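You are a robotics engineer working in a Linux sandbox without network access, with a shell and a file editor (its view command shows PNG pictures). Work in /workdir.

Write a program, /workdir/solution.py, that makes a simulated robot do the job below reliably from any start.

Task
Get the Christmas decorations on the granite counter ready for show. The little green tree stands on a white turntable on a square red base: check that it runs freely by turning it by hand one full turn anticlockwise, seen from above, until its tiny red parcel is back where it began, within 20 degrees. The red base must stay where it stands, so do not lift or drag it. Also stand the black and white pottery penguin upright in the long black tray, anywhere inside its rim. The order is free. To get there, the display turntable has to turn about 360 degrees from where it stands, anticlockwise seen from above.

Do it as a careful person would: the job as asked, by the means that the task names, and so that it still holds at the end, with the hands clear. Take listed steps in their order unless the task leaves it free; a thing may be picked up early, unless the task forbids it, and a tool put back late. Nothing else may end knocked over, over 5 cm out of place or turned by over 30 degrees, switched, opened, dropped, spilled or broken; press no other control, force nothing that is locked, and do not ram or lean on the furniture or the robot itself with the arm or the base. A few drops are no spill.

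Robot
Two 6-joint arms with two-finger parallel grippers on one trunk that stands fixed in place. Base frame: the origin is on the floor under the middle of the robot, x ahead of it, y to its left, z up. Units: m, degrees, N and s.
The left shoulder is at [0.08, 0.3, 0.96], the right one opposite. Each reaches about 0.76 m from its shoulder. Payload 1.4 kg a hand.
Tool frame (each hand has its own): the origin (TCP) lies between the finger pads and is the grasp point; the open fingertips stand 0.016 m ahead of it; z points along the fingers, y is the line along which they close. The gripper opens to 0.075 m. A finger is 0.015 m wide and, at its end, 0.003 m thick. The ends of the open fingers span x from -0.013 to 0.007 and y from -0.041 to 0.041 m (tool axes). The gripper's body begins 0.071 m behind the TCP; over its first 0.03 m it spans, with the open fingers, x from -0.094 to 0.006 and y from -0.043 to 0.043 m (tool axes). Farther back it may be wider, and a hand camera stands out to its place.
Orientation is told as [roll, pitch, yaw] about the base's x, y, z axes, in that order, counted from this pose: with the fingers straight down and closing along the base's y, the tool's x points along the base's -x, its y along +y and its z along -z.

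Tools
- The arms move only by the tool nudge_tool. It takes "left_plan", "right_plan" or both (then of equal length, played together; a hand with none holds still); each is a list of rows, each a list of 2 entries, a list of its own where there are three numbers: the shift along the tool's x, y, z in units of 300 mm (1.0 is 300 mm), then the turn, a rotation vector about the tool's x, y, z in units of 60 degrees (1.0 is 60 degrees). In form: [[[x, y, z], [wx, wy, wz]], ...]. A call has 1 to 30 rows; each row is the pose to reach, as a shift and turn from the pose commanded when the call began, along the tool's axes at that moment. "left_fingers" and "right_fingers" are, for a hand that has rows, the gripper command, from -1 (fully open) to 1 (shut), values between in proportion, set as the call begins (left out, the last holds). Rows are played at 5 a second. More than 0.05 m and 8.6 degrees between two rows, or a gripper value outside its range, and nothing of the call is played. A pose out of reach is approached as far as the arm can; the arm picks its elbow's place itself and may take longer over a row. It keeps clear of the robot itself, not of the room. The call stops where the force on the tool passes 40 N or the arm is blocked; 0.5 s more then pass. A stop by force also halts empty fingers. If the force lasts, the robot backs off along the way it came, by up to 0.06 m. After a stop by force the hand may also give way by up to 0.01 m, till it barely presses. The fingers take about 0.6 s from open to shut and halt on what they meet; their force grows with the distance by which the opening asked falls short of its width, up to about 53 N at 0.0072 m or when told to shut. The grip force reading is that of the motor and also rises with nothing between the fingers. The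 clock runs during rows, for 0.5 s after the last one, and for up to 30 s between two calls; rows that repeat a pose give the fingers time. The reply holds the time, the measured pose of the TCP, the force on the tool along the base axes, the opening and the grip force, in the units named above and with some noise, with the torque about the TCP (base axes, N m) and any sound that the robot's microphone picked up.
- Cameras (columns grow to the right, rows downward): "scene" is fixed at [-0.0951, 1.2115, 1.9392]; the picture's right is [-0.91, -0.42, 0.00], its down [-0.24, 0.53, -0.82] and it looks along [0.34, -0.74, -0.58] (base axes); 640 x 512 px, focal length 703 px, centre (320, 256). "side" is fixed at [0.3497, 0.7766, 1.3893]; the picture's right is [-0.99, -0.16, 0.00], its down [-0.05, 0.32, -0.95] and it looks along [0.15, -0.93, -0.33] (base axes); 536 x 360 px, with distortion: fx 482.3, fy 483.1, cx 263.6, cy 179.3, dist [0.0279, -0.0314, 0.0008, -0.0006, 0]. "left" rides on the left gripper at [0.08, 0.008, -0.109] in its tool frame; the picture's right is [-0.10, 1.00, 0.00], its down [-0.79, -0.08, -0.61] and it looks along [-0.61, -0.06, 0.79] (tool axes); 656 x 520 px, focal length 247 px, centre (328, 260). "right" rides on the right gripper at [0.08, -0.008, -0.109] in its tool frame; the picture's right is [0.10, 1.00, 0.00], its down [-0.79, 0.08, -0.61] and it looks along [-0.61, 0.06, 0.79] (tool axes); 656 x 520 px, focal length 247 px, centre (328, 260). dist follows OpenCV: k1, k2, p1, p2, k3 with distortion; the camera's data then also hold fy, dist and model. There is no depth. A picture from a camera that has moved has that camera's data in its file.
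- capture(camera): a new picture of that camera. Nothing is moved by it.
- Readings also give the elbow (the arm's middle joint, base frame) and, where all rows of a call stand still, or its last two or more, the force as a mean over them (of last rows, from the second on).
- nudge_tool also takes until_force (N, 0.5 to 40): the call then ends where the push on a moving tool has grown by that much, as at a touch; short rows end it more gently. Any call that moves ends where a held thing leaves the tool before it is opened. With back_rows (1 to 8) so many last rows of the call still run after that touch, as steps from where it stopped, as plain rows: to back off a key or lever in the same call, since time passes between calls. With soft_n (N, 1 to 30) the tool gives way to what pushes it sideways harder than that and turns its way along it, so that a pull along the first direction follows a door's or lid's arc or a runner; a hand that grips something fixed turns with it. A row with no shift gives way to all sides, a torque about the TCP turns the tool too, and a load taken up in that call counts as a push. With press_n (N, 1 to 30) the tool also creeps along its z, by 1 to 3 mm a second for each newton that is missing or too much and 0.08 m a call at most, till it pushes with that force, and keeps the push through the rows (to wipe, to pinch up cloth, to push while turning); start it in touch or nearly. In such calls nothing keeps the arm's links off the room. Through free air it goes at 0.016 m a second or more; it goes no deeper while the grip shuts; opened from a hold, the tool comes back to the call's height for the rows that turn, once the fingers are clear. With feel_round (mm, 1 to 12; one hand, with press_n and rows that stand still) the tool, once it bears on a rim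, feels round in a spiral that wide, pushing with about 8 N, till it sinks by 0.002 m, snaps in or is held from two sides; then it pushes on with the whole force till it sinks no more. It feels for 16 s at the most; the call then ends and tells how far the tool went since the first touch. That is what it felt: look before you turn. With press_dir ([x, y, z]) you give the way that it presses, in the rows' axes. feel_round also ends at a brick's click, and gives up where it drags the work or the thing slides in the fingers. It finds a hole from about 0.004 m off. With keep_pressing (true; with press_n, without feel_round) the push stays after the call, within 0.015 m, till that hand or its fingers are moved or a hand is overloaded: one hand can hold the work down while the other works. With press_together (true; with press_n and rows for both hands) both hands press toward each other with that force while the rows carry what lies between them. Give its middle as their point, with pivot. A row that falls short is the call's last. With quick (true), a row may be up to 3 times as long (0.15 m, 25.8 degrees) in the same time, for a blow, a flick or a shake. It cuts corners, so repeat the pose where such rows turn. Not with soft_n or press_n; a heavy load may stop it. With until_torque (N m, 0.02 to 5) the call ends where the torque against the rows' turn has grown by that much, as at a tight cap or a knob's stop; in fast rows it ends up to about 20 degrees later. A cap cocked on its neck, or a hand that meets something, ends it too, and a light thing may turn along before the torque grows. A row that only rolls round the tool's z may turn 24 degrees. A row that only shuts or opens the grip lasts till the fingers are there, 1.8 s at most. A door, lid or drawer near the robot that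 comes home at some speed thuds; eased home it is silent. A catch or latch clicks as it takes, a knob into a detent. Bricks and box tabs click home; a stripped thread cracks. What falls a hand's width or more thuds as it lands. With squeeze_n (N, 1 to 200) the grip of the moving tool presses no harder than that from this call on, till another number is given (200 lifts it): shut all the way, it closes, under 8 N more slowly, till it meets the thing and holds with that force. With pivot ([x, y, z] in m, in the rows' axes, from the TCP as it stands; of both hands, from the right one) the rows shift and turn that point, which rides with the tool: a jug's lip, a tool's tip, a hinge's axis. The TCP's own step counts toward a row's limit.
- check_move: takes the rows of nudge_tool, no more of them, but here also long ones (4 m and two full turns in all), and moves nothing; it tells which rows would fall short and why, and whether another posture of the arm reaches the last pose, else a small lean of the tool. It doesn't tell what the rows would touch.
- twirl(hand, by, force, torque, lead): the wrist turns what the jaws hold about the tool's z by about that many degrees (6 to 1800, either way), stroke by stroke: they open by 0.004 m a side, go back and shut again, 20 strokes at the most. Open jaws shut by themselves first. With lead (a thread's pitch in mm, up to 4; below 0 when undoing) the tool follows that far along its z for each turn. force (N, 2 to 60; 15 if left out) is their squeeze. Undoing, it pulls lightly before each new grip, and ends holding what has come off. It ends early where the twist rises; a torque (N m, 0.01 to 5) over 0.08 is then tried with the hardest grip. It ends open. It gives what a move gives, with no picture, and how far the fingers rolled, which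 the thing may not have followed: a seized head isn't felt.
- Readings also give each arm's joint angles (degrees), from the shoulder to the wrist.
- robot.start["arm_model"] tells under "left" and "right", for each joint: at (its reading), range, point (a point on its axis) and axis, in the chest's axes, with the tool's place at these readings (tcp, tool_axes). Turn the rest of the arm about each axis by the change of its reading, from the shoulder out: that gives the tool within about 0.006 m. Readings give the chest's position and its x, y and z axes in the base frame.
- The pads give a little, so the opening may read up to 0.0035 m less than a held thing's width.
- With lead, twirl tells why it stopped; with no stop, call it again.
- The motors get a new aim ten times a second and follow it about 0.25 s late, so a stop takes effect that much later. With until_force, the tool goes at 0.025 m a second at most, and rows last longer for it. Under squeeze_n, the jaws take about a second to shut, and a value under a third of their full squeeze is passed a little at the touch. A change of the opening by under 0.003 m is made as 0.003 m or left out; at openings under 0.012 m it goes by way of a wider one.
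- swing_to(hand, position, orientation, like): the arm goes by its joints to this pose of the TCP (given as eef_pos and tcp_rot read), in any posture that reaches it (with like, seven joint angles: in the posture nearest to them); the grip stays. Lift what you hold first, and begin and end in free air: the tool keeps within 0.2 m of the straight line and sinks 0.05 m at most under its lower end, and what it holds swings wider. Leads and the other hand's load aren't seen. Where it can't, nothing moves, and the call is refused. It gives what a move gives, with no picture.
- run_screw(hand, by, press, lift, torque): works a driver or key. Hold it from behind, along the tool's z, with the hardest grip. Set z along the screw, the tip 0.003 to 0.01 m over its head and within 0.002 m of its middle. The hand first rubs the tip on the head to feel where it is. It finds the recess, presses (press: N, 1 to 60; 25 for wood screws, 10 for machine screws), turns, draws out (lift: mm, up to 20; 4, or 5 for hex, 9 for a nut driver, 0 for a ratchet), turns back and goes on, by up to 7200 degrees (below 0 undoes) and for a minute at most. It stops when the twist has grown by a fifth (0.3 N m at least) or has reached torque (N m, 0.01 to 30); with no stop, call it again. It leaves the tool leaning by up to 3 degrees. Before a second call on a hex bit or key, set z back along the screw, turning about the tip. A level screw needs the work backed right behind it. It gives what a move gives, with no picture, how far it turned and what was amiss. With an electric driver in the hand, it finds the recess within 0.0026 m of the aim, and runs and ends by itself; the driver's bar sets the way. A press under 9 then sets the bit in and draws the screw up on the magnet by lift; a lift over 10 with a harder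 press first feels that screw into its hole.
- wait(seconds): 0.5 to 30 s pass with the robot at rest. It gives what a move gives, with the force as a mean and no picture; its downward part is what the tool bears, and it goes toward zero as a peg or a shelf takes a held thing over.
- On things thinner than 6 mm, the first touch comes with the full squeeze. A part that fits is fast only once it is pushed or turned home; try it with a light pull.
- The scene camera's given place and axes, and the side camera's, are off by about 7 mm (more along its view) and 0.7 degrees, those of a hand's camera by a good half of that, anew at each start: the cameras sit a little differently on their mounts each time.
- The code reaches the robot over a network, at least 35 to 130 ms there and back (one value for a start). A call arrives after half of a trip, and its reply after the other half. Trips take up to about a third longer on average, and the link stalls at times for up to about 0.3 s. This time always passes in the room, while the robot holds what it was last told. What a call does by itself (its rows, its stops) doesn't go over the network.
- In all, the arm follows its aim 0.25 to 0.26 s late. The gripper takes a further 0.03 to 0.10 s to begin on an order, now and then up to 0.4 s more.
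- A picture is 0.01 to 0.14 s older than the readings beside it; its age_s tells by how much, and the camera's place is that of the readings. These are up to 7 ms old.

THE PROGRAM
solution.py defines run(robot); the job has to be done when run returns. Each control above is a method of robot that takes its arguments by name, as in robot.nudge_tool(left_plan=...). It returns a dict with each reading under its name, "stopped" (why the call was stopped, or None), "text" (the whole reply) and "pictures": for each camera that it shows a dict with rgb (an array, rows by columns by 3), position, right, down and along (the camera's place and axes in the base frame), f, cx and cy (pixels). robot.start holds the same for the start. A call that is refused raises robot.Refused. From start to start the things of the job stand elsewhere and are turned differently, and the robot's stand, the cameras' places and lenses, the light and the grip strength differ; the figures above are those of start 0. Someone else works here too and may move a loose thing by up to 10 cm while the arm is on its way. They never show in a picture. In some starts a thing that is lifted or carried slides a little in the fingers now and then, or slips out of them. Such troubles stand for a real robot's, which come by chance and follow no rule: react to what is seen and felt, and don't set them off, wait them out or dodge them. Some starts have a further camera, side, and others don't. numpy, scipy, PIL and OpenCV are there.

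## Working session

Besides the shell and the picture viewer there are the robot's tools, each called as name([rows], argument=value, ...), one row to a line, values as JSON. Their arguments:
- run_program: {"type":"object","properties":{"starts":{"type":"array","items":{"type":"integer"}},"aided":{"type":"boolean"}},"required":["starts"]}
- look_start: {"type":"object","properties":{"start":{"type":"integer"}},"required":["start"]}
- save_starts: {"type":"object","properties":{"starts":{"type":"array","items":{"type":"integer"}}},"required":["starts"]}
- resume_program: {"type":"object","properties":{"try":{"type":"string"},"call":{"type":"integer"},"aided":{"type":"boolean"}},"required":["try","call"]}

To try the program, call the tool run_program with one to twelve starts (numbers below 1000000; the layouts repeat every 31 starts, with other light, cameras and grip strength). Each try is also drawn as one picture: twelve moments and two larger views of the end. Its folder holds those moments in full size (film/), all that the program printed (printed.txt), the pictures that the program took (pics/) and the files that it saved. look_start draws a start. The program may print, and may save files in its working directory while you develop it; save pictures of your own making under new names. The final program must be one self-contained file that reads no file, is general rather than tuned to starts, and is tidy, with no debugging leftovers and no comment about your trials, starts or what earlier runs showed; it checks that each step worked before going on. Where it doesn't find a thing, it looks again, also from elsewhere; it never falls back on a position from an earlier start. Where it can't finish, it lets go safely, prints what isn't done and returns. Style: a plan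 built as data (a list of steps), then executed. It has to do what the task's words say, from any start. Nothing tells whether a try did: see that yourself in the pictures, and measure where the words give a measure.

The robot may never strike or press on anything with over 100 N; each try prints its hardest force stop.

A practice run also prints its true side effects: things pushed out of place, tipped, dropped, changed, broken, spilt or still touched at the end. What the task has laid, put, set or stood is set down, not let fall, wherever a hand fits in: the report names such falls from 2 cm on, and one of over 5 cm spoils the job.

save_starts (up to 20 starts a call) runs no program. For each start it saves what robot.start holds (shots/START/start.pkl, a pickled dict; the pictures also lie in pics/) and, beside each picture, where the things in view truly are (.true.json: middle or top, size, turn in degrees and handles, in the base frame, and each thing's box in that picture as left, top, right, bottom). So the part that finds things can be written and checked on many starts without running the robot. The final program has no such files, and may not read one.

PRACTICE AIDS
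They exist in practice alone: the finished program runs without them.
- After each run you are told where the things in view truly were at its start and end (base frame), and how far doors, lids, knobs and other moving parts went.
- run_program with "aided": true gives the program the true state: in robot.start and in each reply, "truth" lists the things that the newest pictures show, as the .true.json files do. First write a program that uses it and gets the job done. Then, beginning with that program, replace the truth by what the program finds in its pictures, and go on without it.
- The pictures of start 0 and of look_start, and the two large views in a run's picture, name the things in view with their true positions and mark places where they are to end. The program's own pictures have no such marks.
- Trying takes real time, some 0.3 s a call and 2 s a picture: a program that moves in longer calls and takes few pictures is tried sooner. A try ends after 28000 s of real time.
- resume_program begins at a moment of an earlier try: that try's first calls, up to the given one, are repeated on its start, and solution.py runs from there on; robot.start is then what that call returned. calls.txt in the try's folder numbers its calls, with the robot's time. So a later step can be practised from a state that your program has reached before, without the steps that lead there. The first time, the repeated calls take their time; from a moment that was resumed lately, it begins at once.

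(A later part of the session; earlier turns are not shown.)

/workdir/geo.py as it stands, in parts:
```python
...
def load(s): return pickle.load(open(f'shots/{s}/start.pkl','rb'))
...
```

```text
truly, at the start (base frame, m): display turntable middle [0.6, 0.289, 1.014], turned to 0.0 degrees (shut 0.0, open 360.0); pottery penguin middle [0.721, 0.054, 0.994], turned -89.0 degrees; black tray top [0.588, -0.1, 0.938], turned 89.0 degrees; turning tree display middle [0.6, 0.29, 0.959], turned -90.0 degrees; turning display switch middle [0.595, 0.353, 0.958], slid to 0.0 (shut 0.0, open 0.01); left stocking holder middle [0.295, -0.54, 0.893], turned -90.0 degrees; stocking loop middle [0.26, -0.541, 0.844], turned -91.0 degrees; long black tray middle [0.588, -0.1, 0.945], turned 89.0 degrees; tall cookie tin middle [0.65, 0.535, 1.048], turned -90.0 degrees; left christmas stocking middle [0.262, -0.538, 0.558], its own corners [[0.299, -0.442, 0.457], [0.246, -0.58, 0.342], [0.217, -0.652, 0.735], [0.262, -0.538, 0.821]], 20% lying open; near cupboard left door middle [0.543, 0.398, 0.509], turned to 0.0 degrees (shut 0.0, open 88.0); cookie tin lid middle [0.65, 0.535, 1.155], turned -90.0 degrees; near cupboard right door middle [0.543, -0.12, 0.509], turned to 0.0 degrees (shut 0.0, open 88.0)
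truly, at the end (base frame, m): display turntable middle [0.6, 0.289, 1.014], turned to 0.0 degrees (shut 0.0, open 360.0); pottery penguin middle [0.715, 0.001, 0.994], turned -85.0 degrees; black tray top [0.588, -0.1, 0.938], turned 89.0 degrees; long black tray middle [0.588, -0.1, 0.945], turned 89.0 degrees; turning tree display middle [0.6, 0.29, 0.959], turned -90.0 degrees; ceramic cottage middle [0.8, 0.147, 1.354], turned -90.0 degrees; turning display switch middle [0.595, 0.353, 0.958], slid to 0.0 (shut 0.0, open 0.01); candle snuffer middle [0.9, 0.332, 0.956], turned -90.0 degrees; cookie tin lid middle [0.65, 0.535, 1.155], turned -90.0 degrees; tall cookie tin middle [0.65, 0.535, 1.048], turned -90.0 degrees
truly, parts that move: display turntable turns from 0 (shut) to 360 (open) degrees: 0 at the start, 0 to 0 on the way, 0 at the end; turning display switch slides from 0 (shut) to 10 (open) mm: 0 at the start, 0 to 0 on the way, 0 at the end; near cupboard left door turns from 0 (shut) to 88 (open) degrees: 0 at the start, 0 to 0 on the way, 0 at the end; near cupboard right door turns from 0 (shut) to 88 (open) degrees: 0 at the start, 0 to 0 on the way, 0 at the end
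 t=1.9 left at [0.3089 0.2806 0.9977] err mm [-1.1  0.6 -2.3] deg [-0.3  0.7 -0.2] F [2.5, 0.9, 0.5] w 0.075 g 0.1 stop None
 t=3.9 left at [0.3796 0.2506 1.1497] err mm [-0.4  0.6 -0.3] deg [-0.3  0.1  0.2] F [3.9, 0.4, 6.0] w 0.075 g 0.0 stop None
 t=6.0 right at [ 0.3011 -0.2007  0.9956] err mm [ 1.1 -0.7 -4.4] deg [0.4 0.8 0.4] F [0.1, -0.7, -2.0] w 0.075 g 0.0 stop None
 t=8.1 right at [ 0.3777 -0.1714  1.1495] err mm [-2.3 -1.4 -0.5] deg [ 0.3  0.6 -0.1] F [-1.6, -2.0, -3.8] w 0.075 g 0.1 stop None
 t=10.2 left at [0.5055 0.2919 1.1285] err mm [-4.5  0.2 -0.5] deg [0.  0.5 0.1] F [-5.2, -0.8, -3.5] w 0.075 g 0.0 stop None
 t=11.9 left at [0.5102 0.2915 1.0597] err mm [ 0.2 -0.2  0.7] deg [0.1 0.2 0.1] F [3.4, 0.0, 2.4] w 0.0 g 39.1 stop None
 t=13.5 left at [0.5231 0.2917 1.0362] err mm [-1.9  0.3  7.2] deg [ 0.1 -0.5  0.1] F [0.6, 0.2, 2.7] w 0.0 g 39.6 stop None
 t=15.6 left at [0.5227 0.2561 1.0245] err mm [ 0.4  0.6 -4.5] deg [-0.1  0.8 -0.4] F [2.4, 0.4, 1.2] w 0.0 g 39.4 stop None
 t=18.6 left at [0.5212 0.3258 1.0295] err mm [-2.4 -1.5  0.5] deg [ 0.1 -0.   0.2] F [-3.9, -1.8, -2.4] w 0.0 g 39.2 stop None
 t=21.1 left at [0.3313 0.2489 1.1275] err mm [ 1.3 -1.1 -2.5] deg [-0.3  0.  -0.3] F [-1.4, 0.9, -4.1] w 0.0743 g 0.0 stop None
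UNREACHABLE  [ 0.5447 -0.0404  1.14  ] [  0.     -50.      28.1714] [28.1434 41.9948 20.7178 66.4723 89.9764 -0.0161] 0.006607480961198635
 t=24.2 right at [ 0.6128 -0.0071  1.0949] err mm [-2.4 -4.4  4.9] deg [ 0.   0.4 -0.7] F [-9.4, -4.0, -3.8] w 0.075 g 0.0 stop None
 t=25.6 right at [0.6571 0.0182 1.0705] err mm [-2.2 -2.8  0.5] deg [-0.1  0.6 -0.4] F [-11.4, -6.4, -3.6] w 0.075 g 0.1 stop None

start 14: the program ran to its end; ended at 24 s after 24 calls; force stops 0; side effects: none; picture: runs/004_start14/film.png
truly, at the start (base frame, m): display turntable middle [0.55, 0.327, 1.014], turned to 0.0 degrees (shut 0.0, open 360.0); pottery penguin middle [0.686, 0.021, 0.994], turned 72.0 degrees; black tray top [0.541, 0.051, 0.938], turned 94.0 degrees; left stocking holder middle [0.245, -0.49, 0.893], turned -90.0 degrees; turning tree display middle [0.55, 0.328, 0.959], turned -90.0 degrees; stocking loop middle [0.21, -0.491, 0.844], turned -91.0 degrees; turning display switch middle [0.545, 0.391, 0.958], slid to 0.0 (shut 0.0, open 0.01); long black tray middle [0.541, 0.051, 0.945], turned 94.0 degrees; left christmas stocking middle [0.212, -0.488, 0.558], its own corners [[0.249, -0.392, 0.457], [0.196, -0.53, 0.342], [0.167, -0.602, 0.735], [0.212, -0.488, 0.821]], 20% lying open; tall cookie tin middle [0.6, 0.573, 1.048], turned -90.0 degrees
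truly, at the end (base frame, m): display turntable middle [0.55, 0.327, 1.014], turned to 0.0 degrees (shut 0.0, open 360.0); pottery penguin middle [0.686, 0.021, 0.994], turned 72.0 degrees; black tray top [0.541, 0.051, 0.938], turned 94.0 degrees; long black tray middle [0.541, 0.051, 0.945], turned 94.0 degrees; turning tree display middle [0.55, 0.328, 0.959], turned -90.0 degrees; turning display switch middle [0.545, 0.391, 0.958], slid to 0.0 (shut 0.0, open 0.01); ceramic cottage middle [0.75, 0.197, 1.354], turned -90.0 degrees; cookie tin lid middle [0.6, 0.573, 1.155], turned -90.0 degrees; tall cookie tin middle [0.6, 0.573, 1.048], turned -90.0 degrees
truly, parts that move: display turntable turns from 0 (shut) to 360 (open) degrees: 0 at the start, 0 to 0 on the way, 0 at the end; turning display switch slides from 0 (shut) to 10 (open) mm: 0 at the start, 0 to 0 on the way, 0 at the end
 t=1.6 left at [0.3097 0.2802 0.9961] err mm [-0.3  0.2 -3.9] deg [-0.1  0.9 -0.3] F [-0.6, 0.7, -2.0] w 0.075 g 0.0 stop None
 t=3.6 left at [0.3793 0.2503 1.1468] err mm [-0.7  0.3 -3.2] deg [0.1 0.8 0.1] F [0.9, 0.8, -1.2] w 0.075 g 0.1 stop None
 t=5.4 right at [ 0.2979 -0.1994  0.9954] err mm [-2.1  0.6 -4.6] deg [ 0.3  0.9 -0.3] F [-1.6, -2.8, -3.3] w 0.075 g 0.1 stop None
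 t=7.4 right at [ 0.3794 -0.1712  1.1488] err mm [-0.6 -1.2 -1.2] deg [ 0.4  0.2 -0.5] F [-0.1, -0.7, -0.4] w 0.075 g 0.1 stop None
 t=9.2 left at [0.4585 0.3222 1.1313] err mm [-1.6 -0.7  2.3] deg [ 0.1 -0.1  0.2] F [0.3, -1.0, 1.9] w 0.075 g 0.0 stop None
 t=10.8 left at [0.4606 0.3227 1.0593] err mm [ 0.5 -0.2  0.3] deg [ 0.1 -0.1 -0. ] F [2.2, -0.9, 2.3] w 0.0 g 38.6 stop None
 t=12.3 left at [0.4743 0.3237 1.034 ] err mm [-0.8 -0.   5. ] deg [ 0.1 -0.5  0.1] F [0.3, -1.0, 2.3] w 0.0 g 38.3 stop None
 t=14.3 left at [0.4753 0.2888 1.0275] err mm [ 0.2  1.1 -1.5] deg [-0.1  0.4 -0.4] F [3.5, -0.4, 1.5] w 0.0 g 38.5 stop None
 t=17.1 left at [0.4701 0.3588 1.0289] err mm [-0.9 -0.7 -0.1] deg [ 0.2 -0.3  0.2] F [-3.2, -3.1, -2.8] w 0.0 g 38.5 stop None
 t=19.4 left at [0.3315 0.2489 1.126 ] err mm [ 1.5 -1.1 -4. ] deg [-0.1  0.2 -0.2] F [-1.0, 0.1, -4.3] w 0.075 g 0.1 stop None
 t=21.4 right at [ 0.5091 -0.0729  1.1441] err mm [ 1.1 -2.6  4.1] deg [ 0.4 -0.4 -0.7] F [1.9, 0.7, 2.3] w 0.075 g 0.0 stop None
 t=23.1 right at [ 0.5776 -0.0361  1.0954] err mm [-1.6 -2.3  5.4] deg [ 0.2 -0.5 -0.5] F [-4.6, -3.7, -1.5] w 0.075 g 0.0 stop None
 t=24.3 right at [ 0.6216 -0.0143  1.0731] err mm [-2.1 -3.4  3.1] deg [-0.1  0.1 -0.4] F [-3.7, -2.3, -1.1] w 0.075 g 0.0 stop None

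start 16: the program ran to its end; ended at 25 s after 24 calls; force stops 0; side effects: none; picture: runs/004_start16/film.png
truly, at the start (base frame, m): display turntable middle [0.55, 0.271, 1.014], turned to 0.0 degrees (shut 0.0, open 360.0); pottery penguin middle [0.668, 0.09, 0.994], turned -9.0 degrees; black tray top [0.55, -0.043, 0.938], turned -90.0 degrees; left stocking holder middle [0.245, -0.54, 0.893], turned -90.0 degrees; turning tree display middle [0.55, 0.272, 0.959], turned -90.0 degrees; stocking loop middle [0.21, -0.541, 0.844], turned -91.0 degrees; long black tray middle [0.55, -0.043, 0.945], turned -90.0 degrees; tall cookie tin middle [0.6, 0.517, 1.048], turned -90.0 degrees; left christmas stocking middle [0.212, -0.538, 0.558], its own corners [[0.249, -0.442, 0.457], [0.196, -0.58, 0.342], [0.167, -0.652, 0.735], [0.212, -0.538, 0.821]], 20% lying open; near cupboard left door middle [0.493, 0.398, 0.509], turned to 0.0 degrees (shut 0.0, open 88.0)
truly, at the end (base frame, m): display turntable middle [0.55, 0.271, 1.014], turned to 0.0 degrees (shut 0.0, open 360.0); pottery penguin middle [0.668, 0.09, 0.994], turned -9.0 degrees; black tray top [0.55, -0.043, 0.938], turned -90.0 degrees; long black tray middle [0.55, -0.043, 0.945], turned -90.0 degrees; turning tree display middle [0.55, 0.272, 0.959], turned -90.0 degrees; turning display switch middle [0.545, 0.335, 0.958], slid to 0.0 (shut 0.0, open 0.01); ceramic cottage middle [0.75, 0.147, 1.354], turned -90.0 degrees; candle snuffer middle [0.85, 0.332, 0.956], turned -90.0 degrees; cookie tin lid middle [0.6, 0.517, 1.155], turned -90.0 degrees; tall cookie tin middle [0.6, 0.517, 1.048], turned -90.0 degrees
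truly, parts that move: display turntable turns from 0 (shut) to 360 (open) degrees: 0 at the start, 0 to 0 on the way, 0 at the end; near cupboard left door turns from 0 (shut) to 88 (open) degrees: 0 at the start, 0 to 0 on the way, 0 at the end; turning display switch slides from 0 (shut) to 10 (open) mm: 0 at the start, 0 to 0 on the way, 0 at the end
 t=1.6 left at [0.3094 0.2808 0.9961] err mm [-0.6  0.8 -3.9] deg [0.1 0.5 0.1] F [2.0, 0.2, -0.9] w 0.0749 g 0.1 stop None
 t=3.6 left at [0.3796 0.2494 1.1454] err mm [-0.4 -0.6 -4.6] deg [-0.1  1.1  0.2] F [-0.3, 1.3, -2.4] w 0.0749 g 0.1 stop None
 t=5.7 right at [ 0.2989 -0.1998  0.9962] err mm [-1.1  0.2 -3.8] deg [-0.   0.7  0. ] F [-0.8, -0.3, -1.9] w 0.0749 g 0.1 stop None
 t=7.6 right at [ 0.378  -0.1718  1.1484] err mm [-2.  -1.8 -1.6] deg [ 0.1  0.5 -0.3] F [-1.5, -0.1, -2.0] w 0.0749 g 0.1 stop None
 t=9.3 left at [0.457  0.2761 1.1318] err mm [-3.1 -1.   2.8] deg [-0.  -0.2  0.3] F [-0.8, -0.7, 0.7] w 0.0749 g 0.1 stop None
 t=10.9 left at [0.4589 0.2761 1.0615] err mm [-1.2 -1.   2.5] deg [ 0.1 -0.2  0.2] F [1.9, -0.4, 2.4] w 0.0 g 45.7 stop None
 t=12.3 left at [0.4741 0.2753 1.0334] err mm [-1.  -1.   4.4] deg [ 0.1 -0.5  0.2] F [1.1, -1.3, 1.8] w 0.0 g 45.6 stop None
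 t=14.4 left at [0.4718 0.2408 1.0265] err mm [ 0.8  0.3 -2.5] deg [ 0.1  0.7 -0.3] F [3.2, -0.9, 1.5] w 0.0 g 45.0 stop None
 t=17.2 left at [0.4741 0.3112 1.0292] err mm [-1.  -1.1  0.2] deg [ 0.2 -0.4  0.5] F [-3.8, -1.0, -3.0] w 0.0 g 45.7 stop None
 t=19.4 left at [0.3318 0.2501 1.1259] err mm [ 1.8  0.1 -4.1] deg [-0.2  0.4 -0. ] F [0.0, 0.8, -2.5] w 0.0749 g 0.1 stop None
 t=21.7 right at [ 0.4987 -0.0208  1.1426] err mm [-1.  -2.8  2.6] deg [ 0.1 -0.1 -0.6] F [-0.3, -0.2, 1.0] w 0.0749 g 0.0 stop None
 t=23.3 right at [0.5654 0.0233 1.0971] err mm [-1.6 -1.9  7.1] deg [ 0.4 -0.4 -0.3] F [-4.6, -2.8, -1.1] w 0.0749 g 0.1 stop None
 t=24.6 right at [0.6074 0.0498 1.0732] err mm [-1.7 -2.4  3.2] deg [ 0.   0.  -0.3] F [-4.6, -2.9, -1.8] w 0.0749 g 0.1 stop None

start 20: the program ran to its end; ended at 26 s after 24 calls; force stops 0; side effects: none; picture: runs/004_start20/film.png
truly, at the start (base frame, m): display turntable middle [0.55, 0.104, 1.014], turned to 0.0 degrees (shut 0.0, open 360.0); pottery penguin middle [0.689, -0.13, 0.994], turned 46.0 degrees; black tray top [0.55, -0.21, 0.938], turned -90.0 degrees; long black tray middle [0.55, -0.21, 0.945], turned -90.0 degrees; turning display switch middle [0.545, 0.168, 0.958], slid to 0.0 (shut 0.0, open 0.01); turning tree display middle [0.55, 0.105, 0.959], turned -90.0 degrees; tall cookie tin middle [0.6, 0.35, 1.048], turned -90.0 degrees; left stocking holder middle [0.245, -0.69, 0.893], turned -90.0 degrees; cookie tin lid middle [0.6, 0.35, 1.155], turned -90.0 degrees; stocking loop middle [0.21, -0.691, 0.844], turned -91.0 degrees; near cupboard right door middle [0.493, -0.27, 0.509], turned to 0.0 degrees (shut 0.0, open 88.0); near cupboard left door middle [0.493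, 0.248, 0.509], turned to 0.0 degrees (shut 0.0, open 88.0)
truly, at the end (base frame, m): display turntable middle [0.55, 0.104, 1.014], turned to 0.0 degrees (shut 0.0, open 360.0); pottery penguin middle [0.689, -0.13, 0.994], turned 46.0 degrees; black tray top [0.55, -0.21, 0.938], turned -90.0 degrees; long black tray middle [0.55, -0.21, 0.945], turned -90.0 degrees; turning display switch middle [0.545, 0.168, 0.958], slid to 0.0 (shut 0.0, open 0.01); turning tree display middle [0.55, 0.105, 0.959], turned -90.0 degrees; cookie tin lid middle [0.6, 0.35, 1.155], turned -90.0 degrees; tall cookie tin middle [0.6, 0.35, 1.048], turned -90.0 degrees; ceramic cottage middle [0.75, -0.003, 1.354], turned -90.0 degrees; candle snuffer middle [0.85, 0.182, 0.956], turned -90.0 degrees
truly, parts that move: display turntable turns from 0 (shut) to 360 (open) degrees: 0 at the start, 0 to 0 on the way, 0 at the end; turning display switch slides from 0 (shut) to 10 (open) mm: 0 at the start, 0 to 0 on the way, 0 at the end; near cupboard right door turns from 0 (shut) to 88 (open) degrees: 0 at the start, 0 to 0 on the way, 0 at the end; near cupboard left door turns from 0 (shut) to 88 (open) degrees: 0 at the start, 0 to 0 on the way, 0 at the end
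 t=1.7 left at [0.3105 0.2795 0.9948] err mm [ 0.5 -0.5 -5.2] deg [-0.4  0.8 -0.1] F [0.2, 0.1, -1.7] w 0.0751 g 0.1 stop None
 t=3.7 left at [0.3804 0.2496 1.1465] err mm [ 0.4 -0.4 -3.5] deg [-0.2  0.7  0.1] F [-2.2, 1.2, -2.4] w 0.0751 g 0.0 stop None
 t=5.8 right at [ 0.3005 -0.2002  0.9974] err mm [ 0.5 -0.2 -2.6] deg [0.1 0.4 0.1] F [-0.3, -1.1, -1.7] w 0.0751 g 0.1 stop None
 t=7.8 right at [ 0.3775 -0.1725  1.1464] err mm [-2.5 -2.5 -3.6] deg [ 0.3  0.9 -0.3] F [-1.9, -1.6, -2.5] w 0.0751 g 0.0 stop None
 t=10.0 left at [0.4647 0.1385 1.1302] err mm [-1.7  0.2  1.2] deg [ 0.1 -0.1  0.5] F [-2.4, 1.8, -1.5] w 0.0751 g 0.0 stop None
 t=11.7 left at [0.4669 0.1365 1.0581] err mm [ 0.5 -1.8 -0.9] deg [0.  0.1 0.2] F [-0.6, 0.7, 0.4] w 0.0 g 37.8 stop None
 t=13.2 left at [0.4789 0.1321 1.0348] err mm [-1.4 -0.6  5.8] deg [-0.2 -0.5  0.2] F [0.0, 0.5, 1.1] w 0.0 g 38.5 stop None
 t=15.3 left at [0.4661 0.0993 1.0267] err mm [ 1.  -0.8 -2.3] deg [ 0.3  0.7 -0.5] F [3.0, -1.5, 1.8] w 0.0 g 38.2 stop None
 t=18.3 left at [0.4906 0.1658 1.0301] err mm [-1.1 -1.1  1.1] deg [-0.3 -0.3  0.2] F [-4.6, 0.7, -1.4] w 0.0 g 38.1 stop None
 t=20.6 left at [0.3313 0.2471 1.1225] err mm [ 1.3 -2.9 -7.5] deg [ 0.1  0.5 -0.6] F [-0.8, -0.6, -2.3] w 0.0748 g 0.0 stop None
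 t=22.4 right at [ 0.4938 -0.1821  1.1381] err mm [-2.1  0.1 -1.9] deg [-0.2  0.5 -0.2] F [-2.7, -0.3, -1.8] w 0.0751 g 0.2 stop None
 t=24.1 right at [ 0.569  -0.1617  1.0946] err mm [-4.2 -0.4  4.6] deg [ 0.1 -0.4  0.1] F [-1.3, 0.0, 1.4] w 0.0751 g 0.1 stop None
 t=25.4 right at [ 0.6198 -0.1484  1.0707] err mm [-1.6 -0.1  0.7] deg [-0.1  0.3  0.1] F [-3.9, -0.4, -0.8] w 0.0751 g 0.0 stop None

start 26: the program ran to its end; ended at 26 s after 24 calls; force stops 0; side effects: none; picture: runs/004_start26/film.png
truly, at the start (base frame, m): display turntable middle [0.6, 0.331, 1.014], turned to 0.0 degrees (shut 0.0, open 360.0); pottery penguin middle [0.738, -0.011, 0.994], turned -157.0 degrees; black tray top [0.59, 0.008, 0.938], turned -89.0 degrees; turning tree display middle [0.6, 0.332, 0.959], turned -90.0 degrees; turning display switch middle [0.595, 0.395, 0.958], slid to 0.0 (shut 0.0, open 0.01); left stocking holder middle [0.295, -0.49, 0.893], turned -90.0 degrees; stocking loop middle [0.26, -0.491, 0.844], turned -91.0 degrees; long black tray middle [0.59, 0.008, 0.945], turned -89.0 degrees; tall cookie tin middle [0.65, 0.577, 1.048], turned -90.0 degrees; left christmas stocking middle [0.262, -0.488, 0.558], its own corners [[0.299, -0.392, 0.457], [0.246, -0.53, 0.342], [0.217, -0.602, 0.735], [0.262, -0.488, 0.821]], 20% lying open; near cupboard left door middle [0.543, 0.448, 0.509], turned to 0.0 degrees (shut 0.0, open 88.0); near cupboard right door middle [0.543, -0.07, 0.509], turned to 0.0 degrees (shut 0.0, open 88.0)
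truly, at the end (base frame, m): display turntable middle [0.6, 0.331, 1.014], turned to 0.0 degrees (shut 0.0, open 360.0); pottery penguin middle [0.738, -0.011, 0.994], turned -157.0 degrees; black tray top [0.59, 0.008, 0.938], turned -89.0 degrees; long black tray middle [0.59, 0.008, 0.945], turned -89.0 degrees; turning tree display middle [0.6, 0.332, 0.959], turned -90.0 degrees; turning display switch middle [0.595, 0.395, 0.958], slid to 0.0 (shut 0.0, open 0.01); ceramic cottage middle [0.8, 0.197, 1.354], turned -90.0 degrees
truly, parts that move: display turntable turns from 0 (shut) to 360 (open) degrees: 0 at the start, 0 to 0 on the way, 0 at the end; turning display switch slides from 0 (shut) to 10 (open) mm: 0 at the start, 0 to 0 on the way, 0 at the end; near cupboard left door turns from 0 (shut) to 88 (open) degrees: 0 at the start, 0 to 0 on the way, 0 at the end; near cupboard right door turns from 0 (shut) to 88 (open) degrees: 0 at the start, 0 to 0 on the way, 0 at the end
 t=1.9 left at [0.3098 0.2817 0.9956] err mm [-0.2  1.7 -4.4] deg [-0.2  0.6 -0.1] F [1.4, 0.9, -1.9] w 0.075 g 0.1 stop None
 t=3.8 left at [0.3787 0.2509 1.1465] err mm [-1.3  0.9 -3.5] deg [-0.4  0.7 -0.1] F [-2.6, 0.0, -4.6] w 0.075 g 0.0 stop None
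 t=5.7 right at [ 0.2986 -0.2009  0.9977] err mm [-1.4 -0.9 -2.3] deg [ 0.   0.9 -0.3] F [-0.3, -0.7, -2.6] w 0.075 g 0.1 stop None
 t=7.6 right at [ 0.3779 -0.172   1.15  ] err mm [-2.1 -2.   0. ] deg [ 0.4  0.2 -0.4] F [1.9, 0.0, 2.8] w 0.075 g 0.0 stop None
 t=9.9 left at [0.5064 0.3253 1.1285] err mm [-3.8 -1.4 -0.5] deg [0.  0.7 0.1] F [-3.8, -0.9, -4.0] w 0.075 g 0.0 stop None
 t=11.6 left at [0.5096 0.3255 1.0583] err mm [-0.6 -1.2 -0.7] deg [-0.1  0.4  0. ] F [3.1, 0.8, 1.4] w 0.0 g 39.0 stop None
 t=13.0 left at [0.524  0.3262 1.0346] err mm [-1.1 -1.4  5.6] deg [-0.1 -0.4 -0.1] F [-0.2, -0.5, 1.0] w 0.0 g 39.4 stop None
 t=15.0 left at [0.5271 0.2917 1.0263] err mm [ 1.9  0.1 -2.7] deg [ 0.   0.8 -0.4] F [4.3, -0.9, 2.7] w 0.0 g 38.9 stop None
 t=17.9 left at [0.5194 0.3625 1.0293] err mm [-1.6 -0.8  0.3] deg [ 0.1 -0.2  0.5] F [-3.5, -1.0, -2.5] w 0.0 g 38.9 stop None
 t=20.5 left at [0.3317 0.2497 1.1266] err mm [ 1.7 -0.3 -3.4] deg [-0.1  0.3 -0.5] F [-0.2, 0.2, -3.7] w 0.075 g 0.1 stop None
 t=22.8 right at [ 0.5542 -0.0896  1.1438] err mm [ 0.2 -0.2  3.8] deg [ 0.2 -0.6 -0.4] F [-4.6, -1.9, -2.1] w 0.075 g 0.0 stop None
 t=24.4 right at [ 0.6265 -0.0565  1.0946] err mm [-1.1  1.6  4.6] deg [ 0.2 -0.5 -0.3] F [4.2, 1.8, 3.7] w 0.075 g 0.1 stop None
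 t=25.6 right at [ 0.6703 -0.0383  1.072 ] err mm [-3.3  0.1  2. ] deg [-0.1  0.3 -0.2] F [-8.5, -2.6, -1.4] w 0.075 g 0.1 stop None

start 30: the program ran to its end; ended at 25 s after 24 calls; force stops 0; side effects: none; picture: runs/004_start30/film.png
truly, at the start (base frame, m): display turntable middle [0.55, 0.232, 1.014], turned to 0.0 degrees (shut 0.0, open 360.0); pottery penguin middle [0.67, -0.129, 0.994], turned 80.0 degrees; black tray top [0.55, -0.082, 0.938], turned -90.0 degrees; left stocking holder middle [0.245, -0.49, 0.893], turned -90.0 degrees; turning display switch middle [0.545, 0.296, 0.958], slid to 0.0 (shut 0.0, open 0.01); turning tree display middle [0.55, 0.233, 0.959], turned -90.0 degrees; stocking loop middle [0.21, -0.491, 0.844], turned -91.0 degrees; long black tray middle [0.55, -0.082, 0.945], turned -90.0 degrees; tall cookie tin middle [0.6, 0.478, 1.048], turned -90.0 degrees; left christmas stocking middle [0.212, -0.488, 0.558], its own corners [[0.249, -0.392, 0.457], [0.196, -0.53, 0.342], [0.167, -0.602, 0.735], [0.212, -0.488, 0.821]], 20% lying open; cookie tin lid middle [0.6, 0.478, 1.155], turned -90.0 degrees; near cupboard left door middle [0.493, 0.448, 0.509], turned to 0.0 degrees (shut 0.0, open 88.0)
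truly, at the end (base frame, m): display turntable middle [0.55, 0.232, 1.014], turned to 0.0 degrees (shut 0.0, open 360.0); pottery penguin middle [0.67, -0.129, 0.994], turned 80.0 degrees; black tray top [0.55, -0.082, 0.938], turned -90.0 degrees; long black tray middle [0.55, -0.082, 0.945], turned -90.0 degrees; turning display switch middle [0.545, 0.296, 0.958], slid to 0.0 (shut 0.0, open 0.01); turning tree display middle [0.55, 0.233, 0.959], turned -90.0 degrees; cookie tin lid middle [0.6, 0.478, 1.155], turned -90.0 degrees; tall cookie tin middle [0.6, 0.478, 1.048], turned -90.0 degrees
truly, parts that move: display turntable turns from 0 (shut) to 360 (open) degrees: 0 at the start, 0 to 0 on the way, 0 at the end; turning display switch slides from 0 (shut) to 10 (open) mm: 0 at the start, 0 to 0 on the way, 0 at the end; near cupboard left door turns from 0 (shut) to 88 (open) degrees: 0 at the start, 0 to 0 on the way, 0 at the end
 t=1.7 left at [0.3084 0.2799 0.996 ] err mm [-1.6 -0.1 -4. ] deg [-0.3  1.  -0.1] F [-0.1, 1.6, -2.9] w 0.075 g 0.0 stop None
 t=3.7 left at [0.379  0.2485 1.1472] err mm [-1.  -1.5 -2.8] deg [-0.   0.7  0. ] F [0.5, 0.2, -0.3] w 0.075 g 0.1 stop None
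 t=5.7 right at [ 0.2991 -0.2003  0.9954] err mm [-0.9 -0.3 -4.6] deg [ 0.3  0.6 -0.1] F [-3.4, -2.8, -3.9] w 0.075 g 0.2 stop None
 t=7.7 right at [ 0.3771 -0.1704  1.1506] err mm [-2.9 -0.4  0.6] deg [ 0.3  0.3 -0.3] F [-2.5, -2.6, -3.9] w 0.075 g 0.1 stop None
 t=9.5 left at [0.4593 0.2447 1.1306] err mm [-1.5 -0.5  1.6] deg [-0.  -0.1  0.1] F [-3.8, 1.8, -2.6] w 0.075 g 0.1 stop None
 t=11.3 left at [0.4607 0.2443 1.0617] err mm [-0.1 -0.9  2.7] deg [ 0.  -0.2  0.1] F [-0.3, -0.5, -0.9] w 0.0 g 39.6 stop None
 t=12.8 left at [0.4746 0.2422 1.0346] err mm [-1.1 -1.   5.6] deg [ 0.  -0.4  0.1] F [0.1, -0.3, 2.4] w 0.0 g 40.0 stop None
 t=15.0 left at [0.4703 0.2079 1.0256] err mm [ 1.5  0.1 -3.4] deg [ 0.2  0.9 -0.8] F [3.9, -1.1, 1.2] w 0.0 g 39.0 stop None
 t=18.0 left at [0.4783 0.2782 1.0295] err mm [-0.2 -0.8  0.5] deg [ 0.2 -0.   0.4] F [-2.4, -1.0, -1.6] w 0.0 g 39.5 stop None
 t=20.4 left at [0.3311 0.2506 1.1255] err mm [ 1.1  0.6 -4.5] deg [-0.1  0.6 -0.2] F [1.0, 0.4, -1.3] w 0.075 g 0.1 stop None
 t=22.2 right at [ 0.4749 -0.1835  1.1425] err mm [-2.5 -0.5  2.5] deg [ 0.1  0.1 -0.4] F [-1.7, 0.1, 2.1] w 0.075 g 0.1 stop None
 t=23.9 right at [ 0.5516 -0.1611  1.096 ] err mm [-2.9  0.3  6. ] deg [ 0.2 -0.1 -0.2] F [-1.5, 0.0, 1.0] w 0.075 g 0.0 stop None
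 t=25.3 right at [ 0.5996 -0.1472  1.0759] err mm [-3.   0.7  5.9] deg [ 0.1  0.  -0.2] F [-1.9, -0.4, 0.3] w 0.075 g 0.0 stop None
```

```bash
cd /workdir; cat > ds.py <<'E'
import pickle,glob,numpy as np,cv2
def logs(pat):
    for d in sorted(glob.glob(f'/workdir/runs/{pat}'),key=lambda d:(d.split('_start')[0],int(d.split('start')[1]))):
        try: yield d,pickle.load(open(d+'/log.pkl','rb'))
        except FileNotFoundError: pass
def tr(r,name):
    for x in r.get('truth') or []:
        if x['name']==name: return x
def sheet(ims,out,cols=4,size=None):
    h=max(i.shape[0] for i in ims);w=max(i.shape[1] for i in ims)
    W=np.zeros((h*((len(ims)+cols-1)//cols),w*cols,3),np.uint8)
    for k,i in enumerate(ims): W[(k//cols)*h:(k//cols)*h+i.shape[0],(k%cols)*w:(k%cols)*w+i.shape[1]]=i
    cv2.imwrite(out,W[...,::-1])
E
python3 -c "
from ds import *
ims=[];i2=[]
for d,L in logs('004_*'):
    ims.append(L[3][2]['pictures']['left']['rgb'][::-1,::-1][200:520,130:530]); i2.append(L[1][2]['pictures']['right']['rgb'][::-1,::-1][220:520,60:660])
sheet(ims,'/tmp/a.png');sheet(i2,'/tmp/b.png',3)
"
```

```text
(no output)
```

View /tmp/a.png

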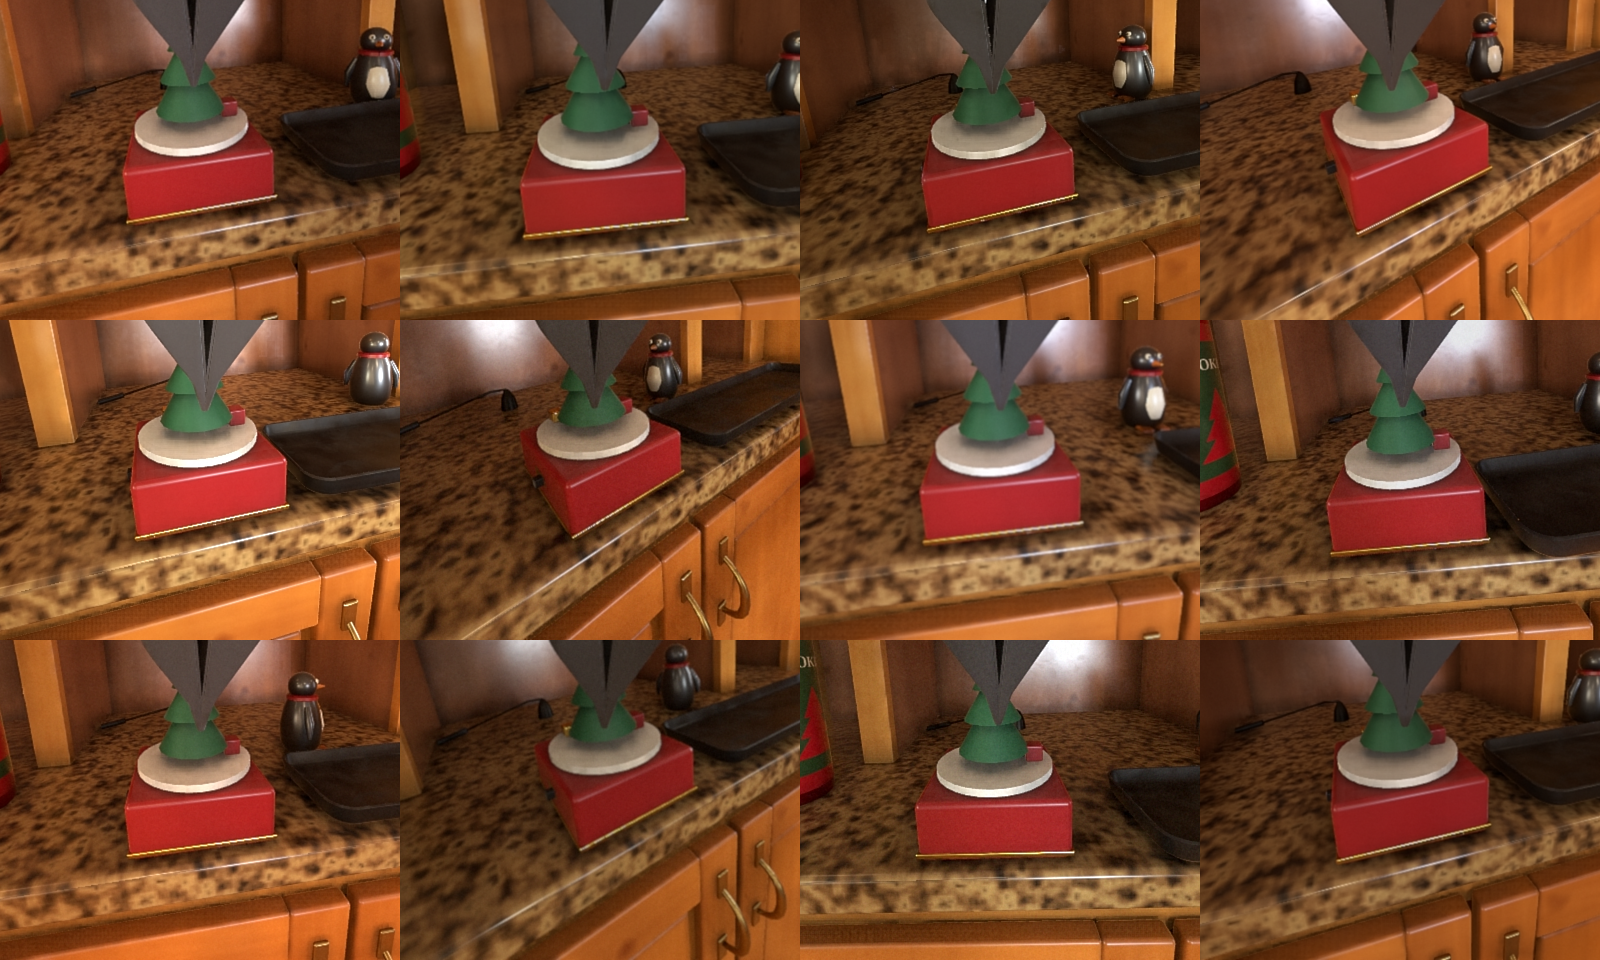

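View /tmp/b.png

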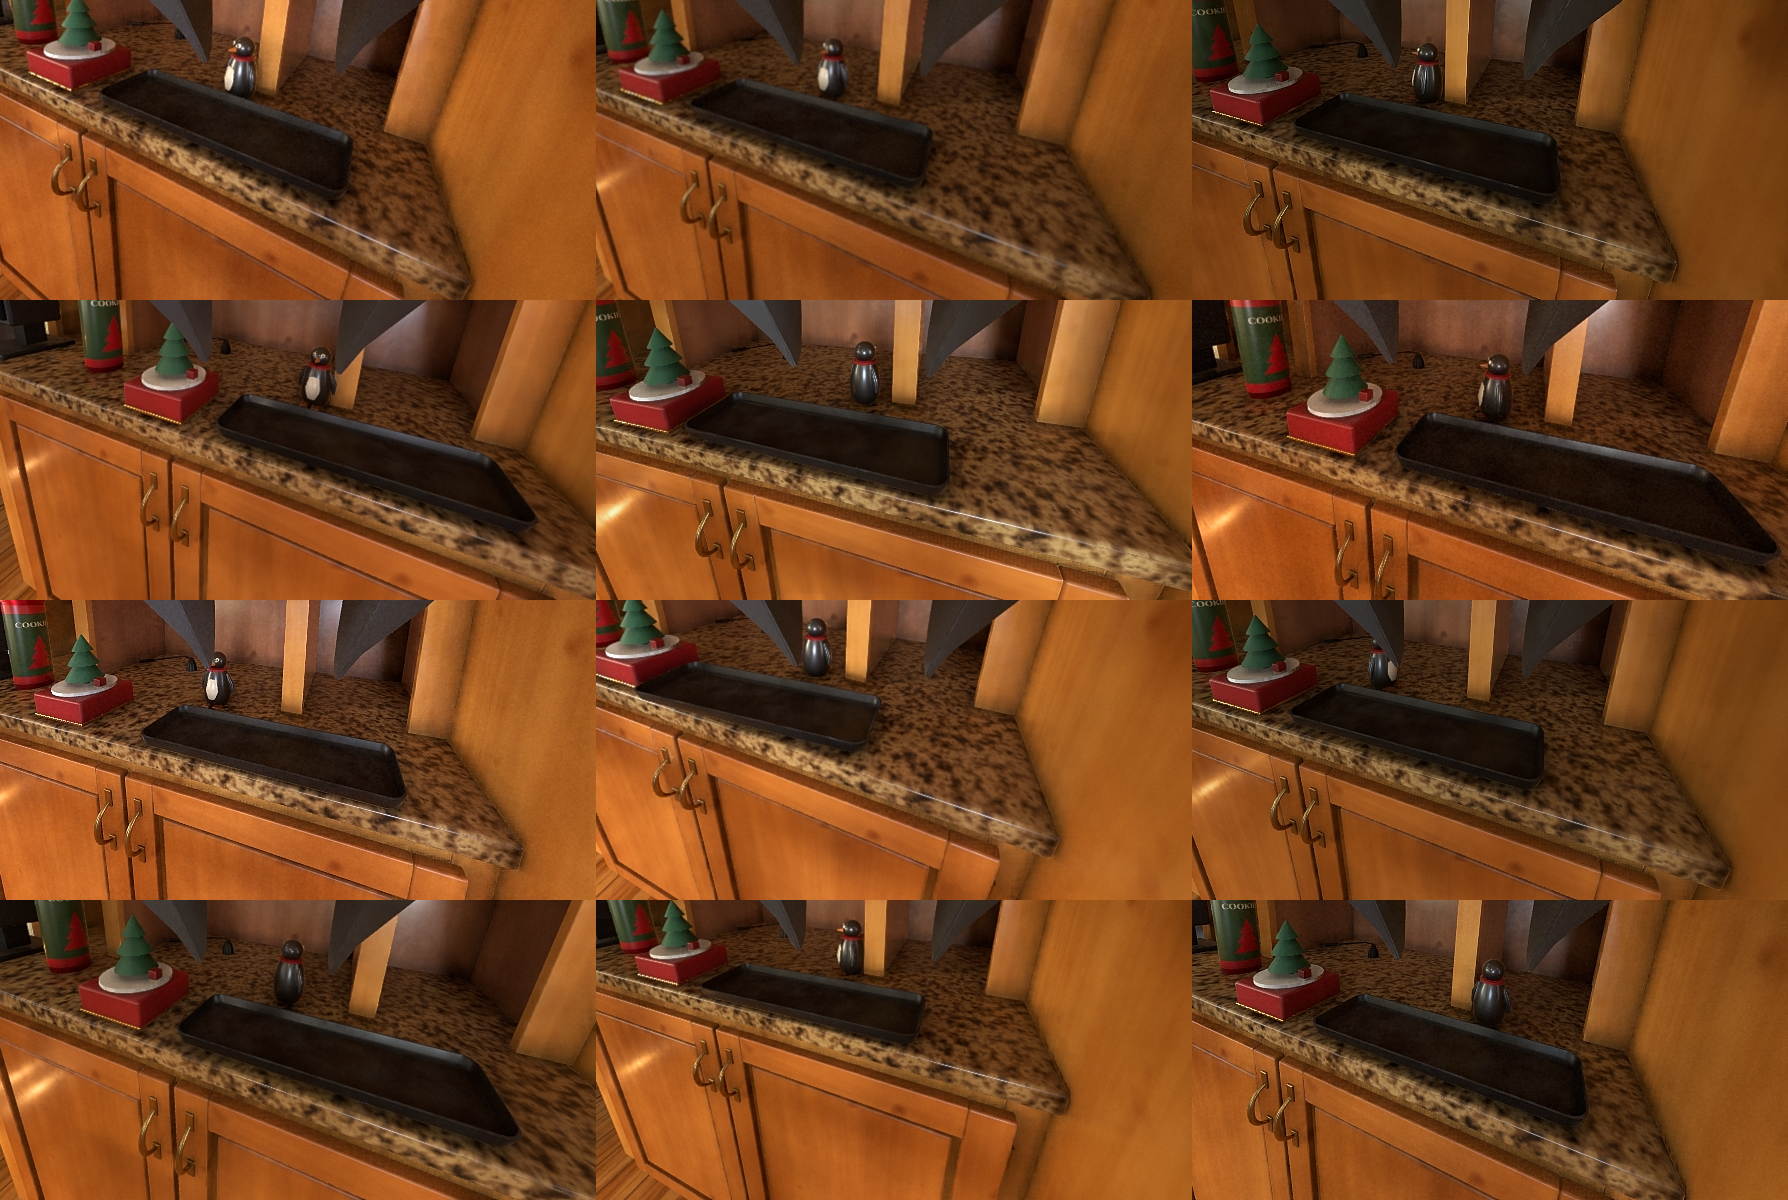

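```bash
cd /workdir; python3 -c "
from ds import *
ims=[]
for k,(d,L) in enumerate(logs('004_*')):
  if k not in (2,5,10): continue
  for j in (1,9):
    rgb=list(L[j][2]['pictures'].values())[0]['rgb'][::-1,::-1][190:520,90:570]
    f=cv2.GaussianBlur(rgb.astype(np.float32),(0,0),0.8)+8
    a=np.log(f[...,0]/f[...,1]);b=np.log(f[...,1]/f[...,2])
    g=lambda x,lo,hi: cv2.applyColorMap(np.clip((x-lo)/(hi-lo)*255,0,255).astype(np.uint8),cv2.COLORMAP_TURBO)[...,::-1]
    ims+=[rgb,g(a-b,-.5,1.),g(a+b,-.2,1.3),g(f[...,0]-f[...,2],-10,70)]
sheet(ims,'/tmp/a.png')
"
```

```text
(no output)
```

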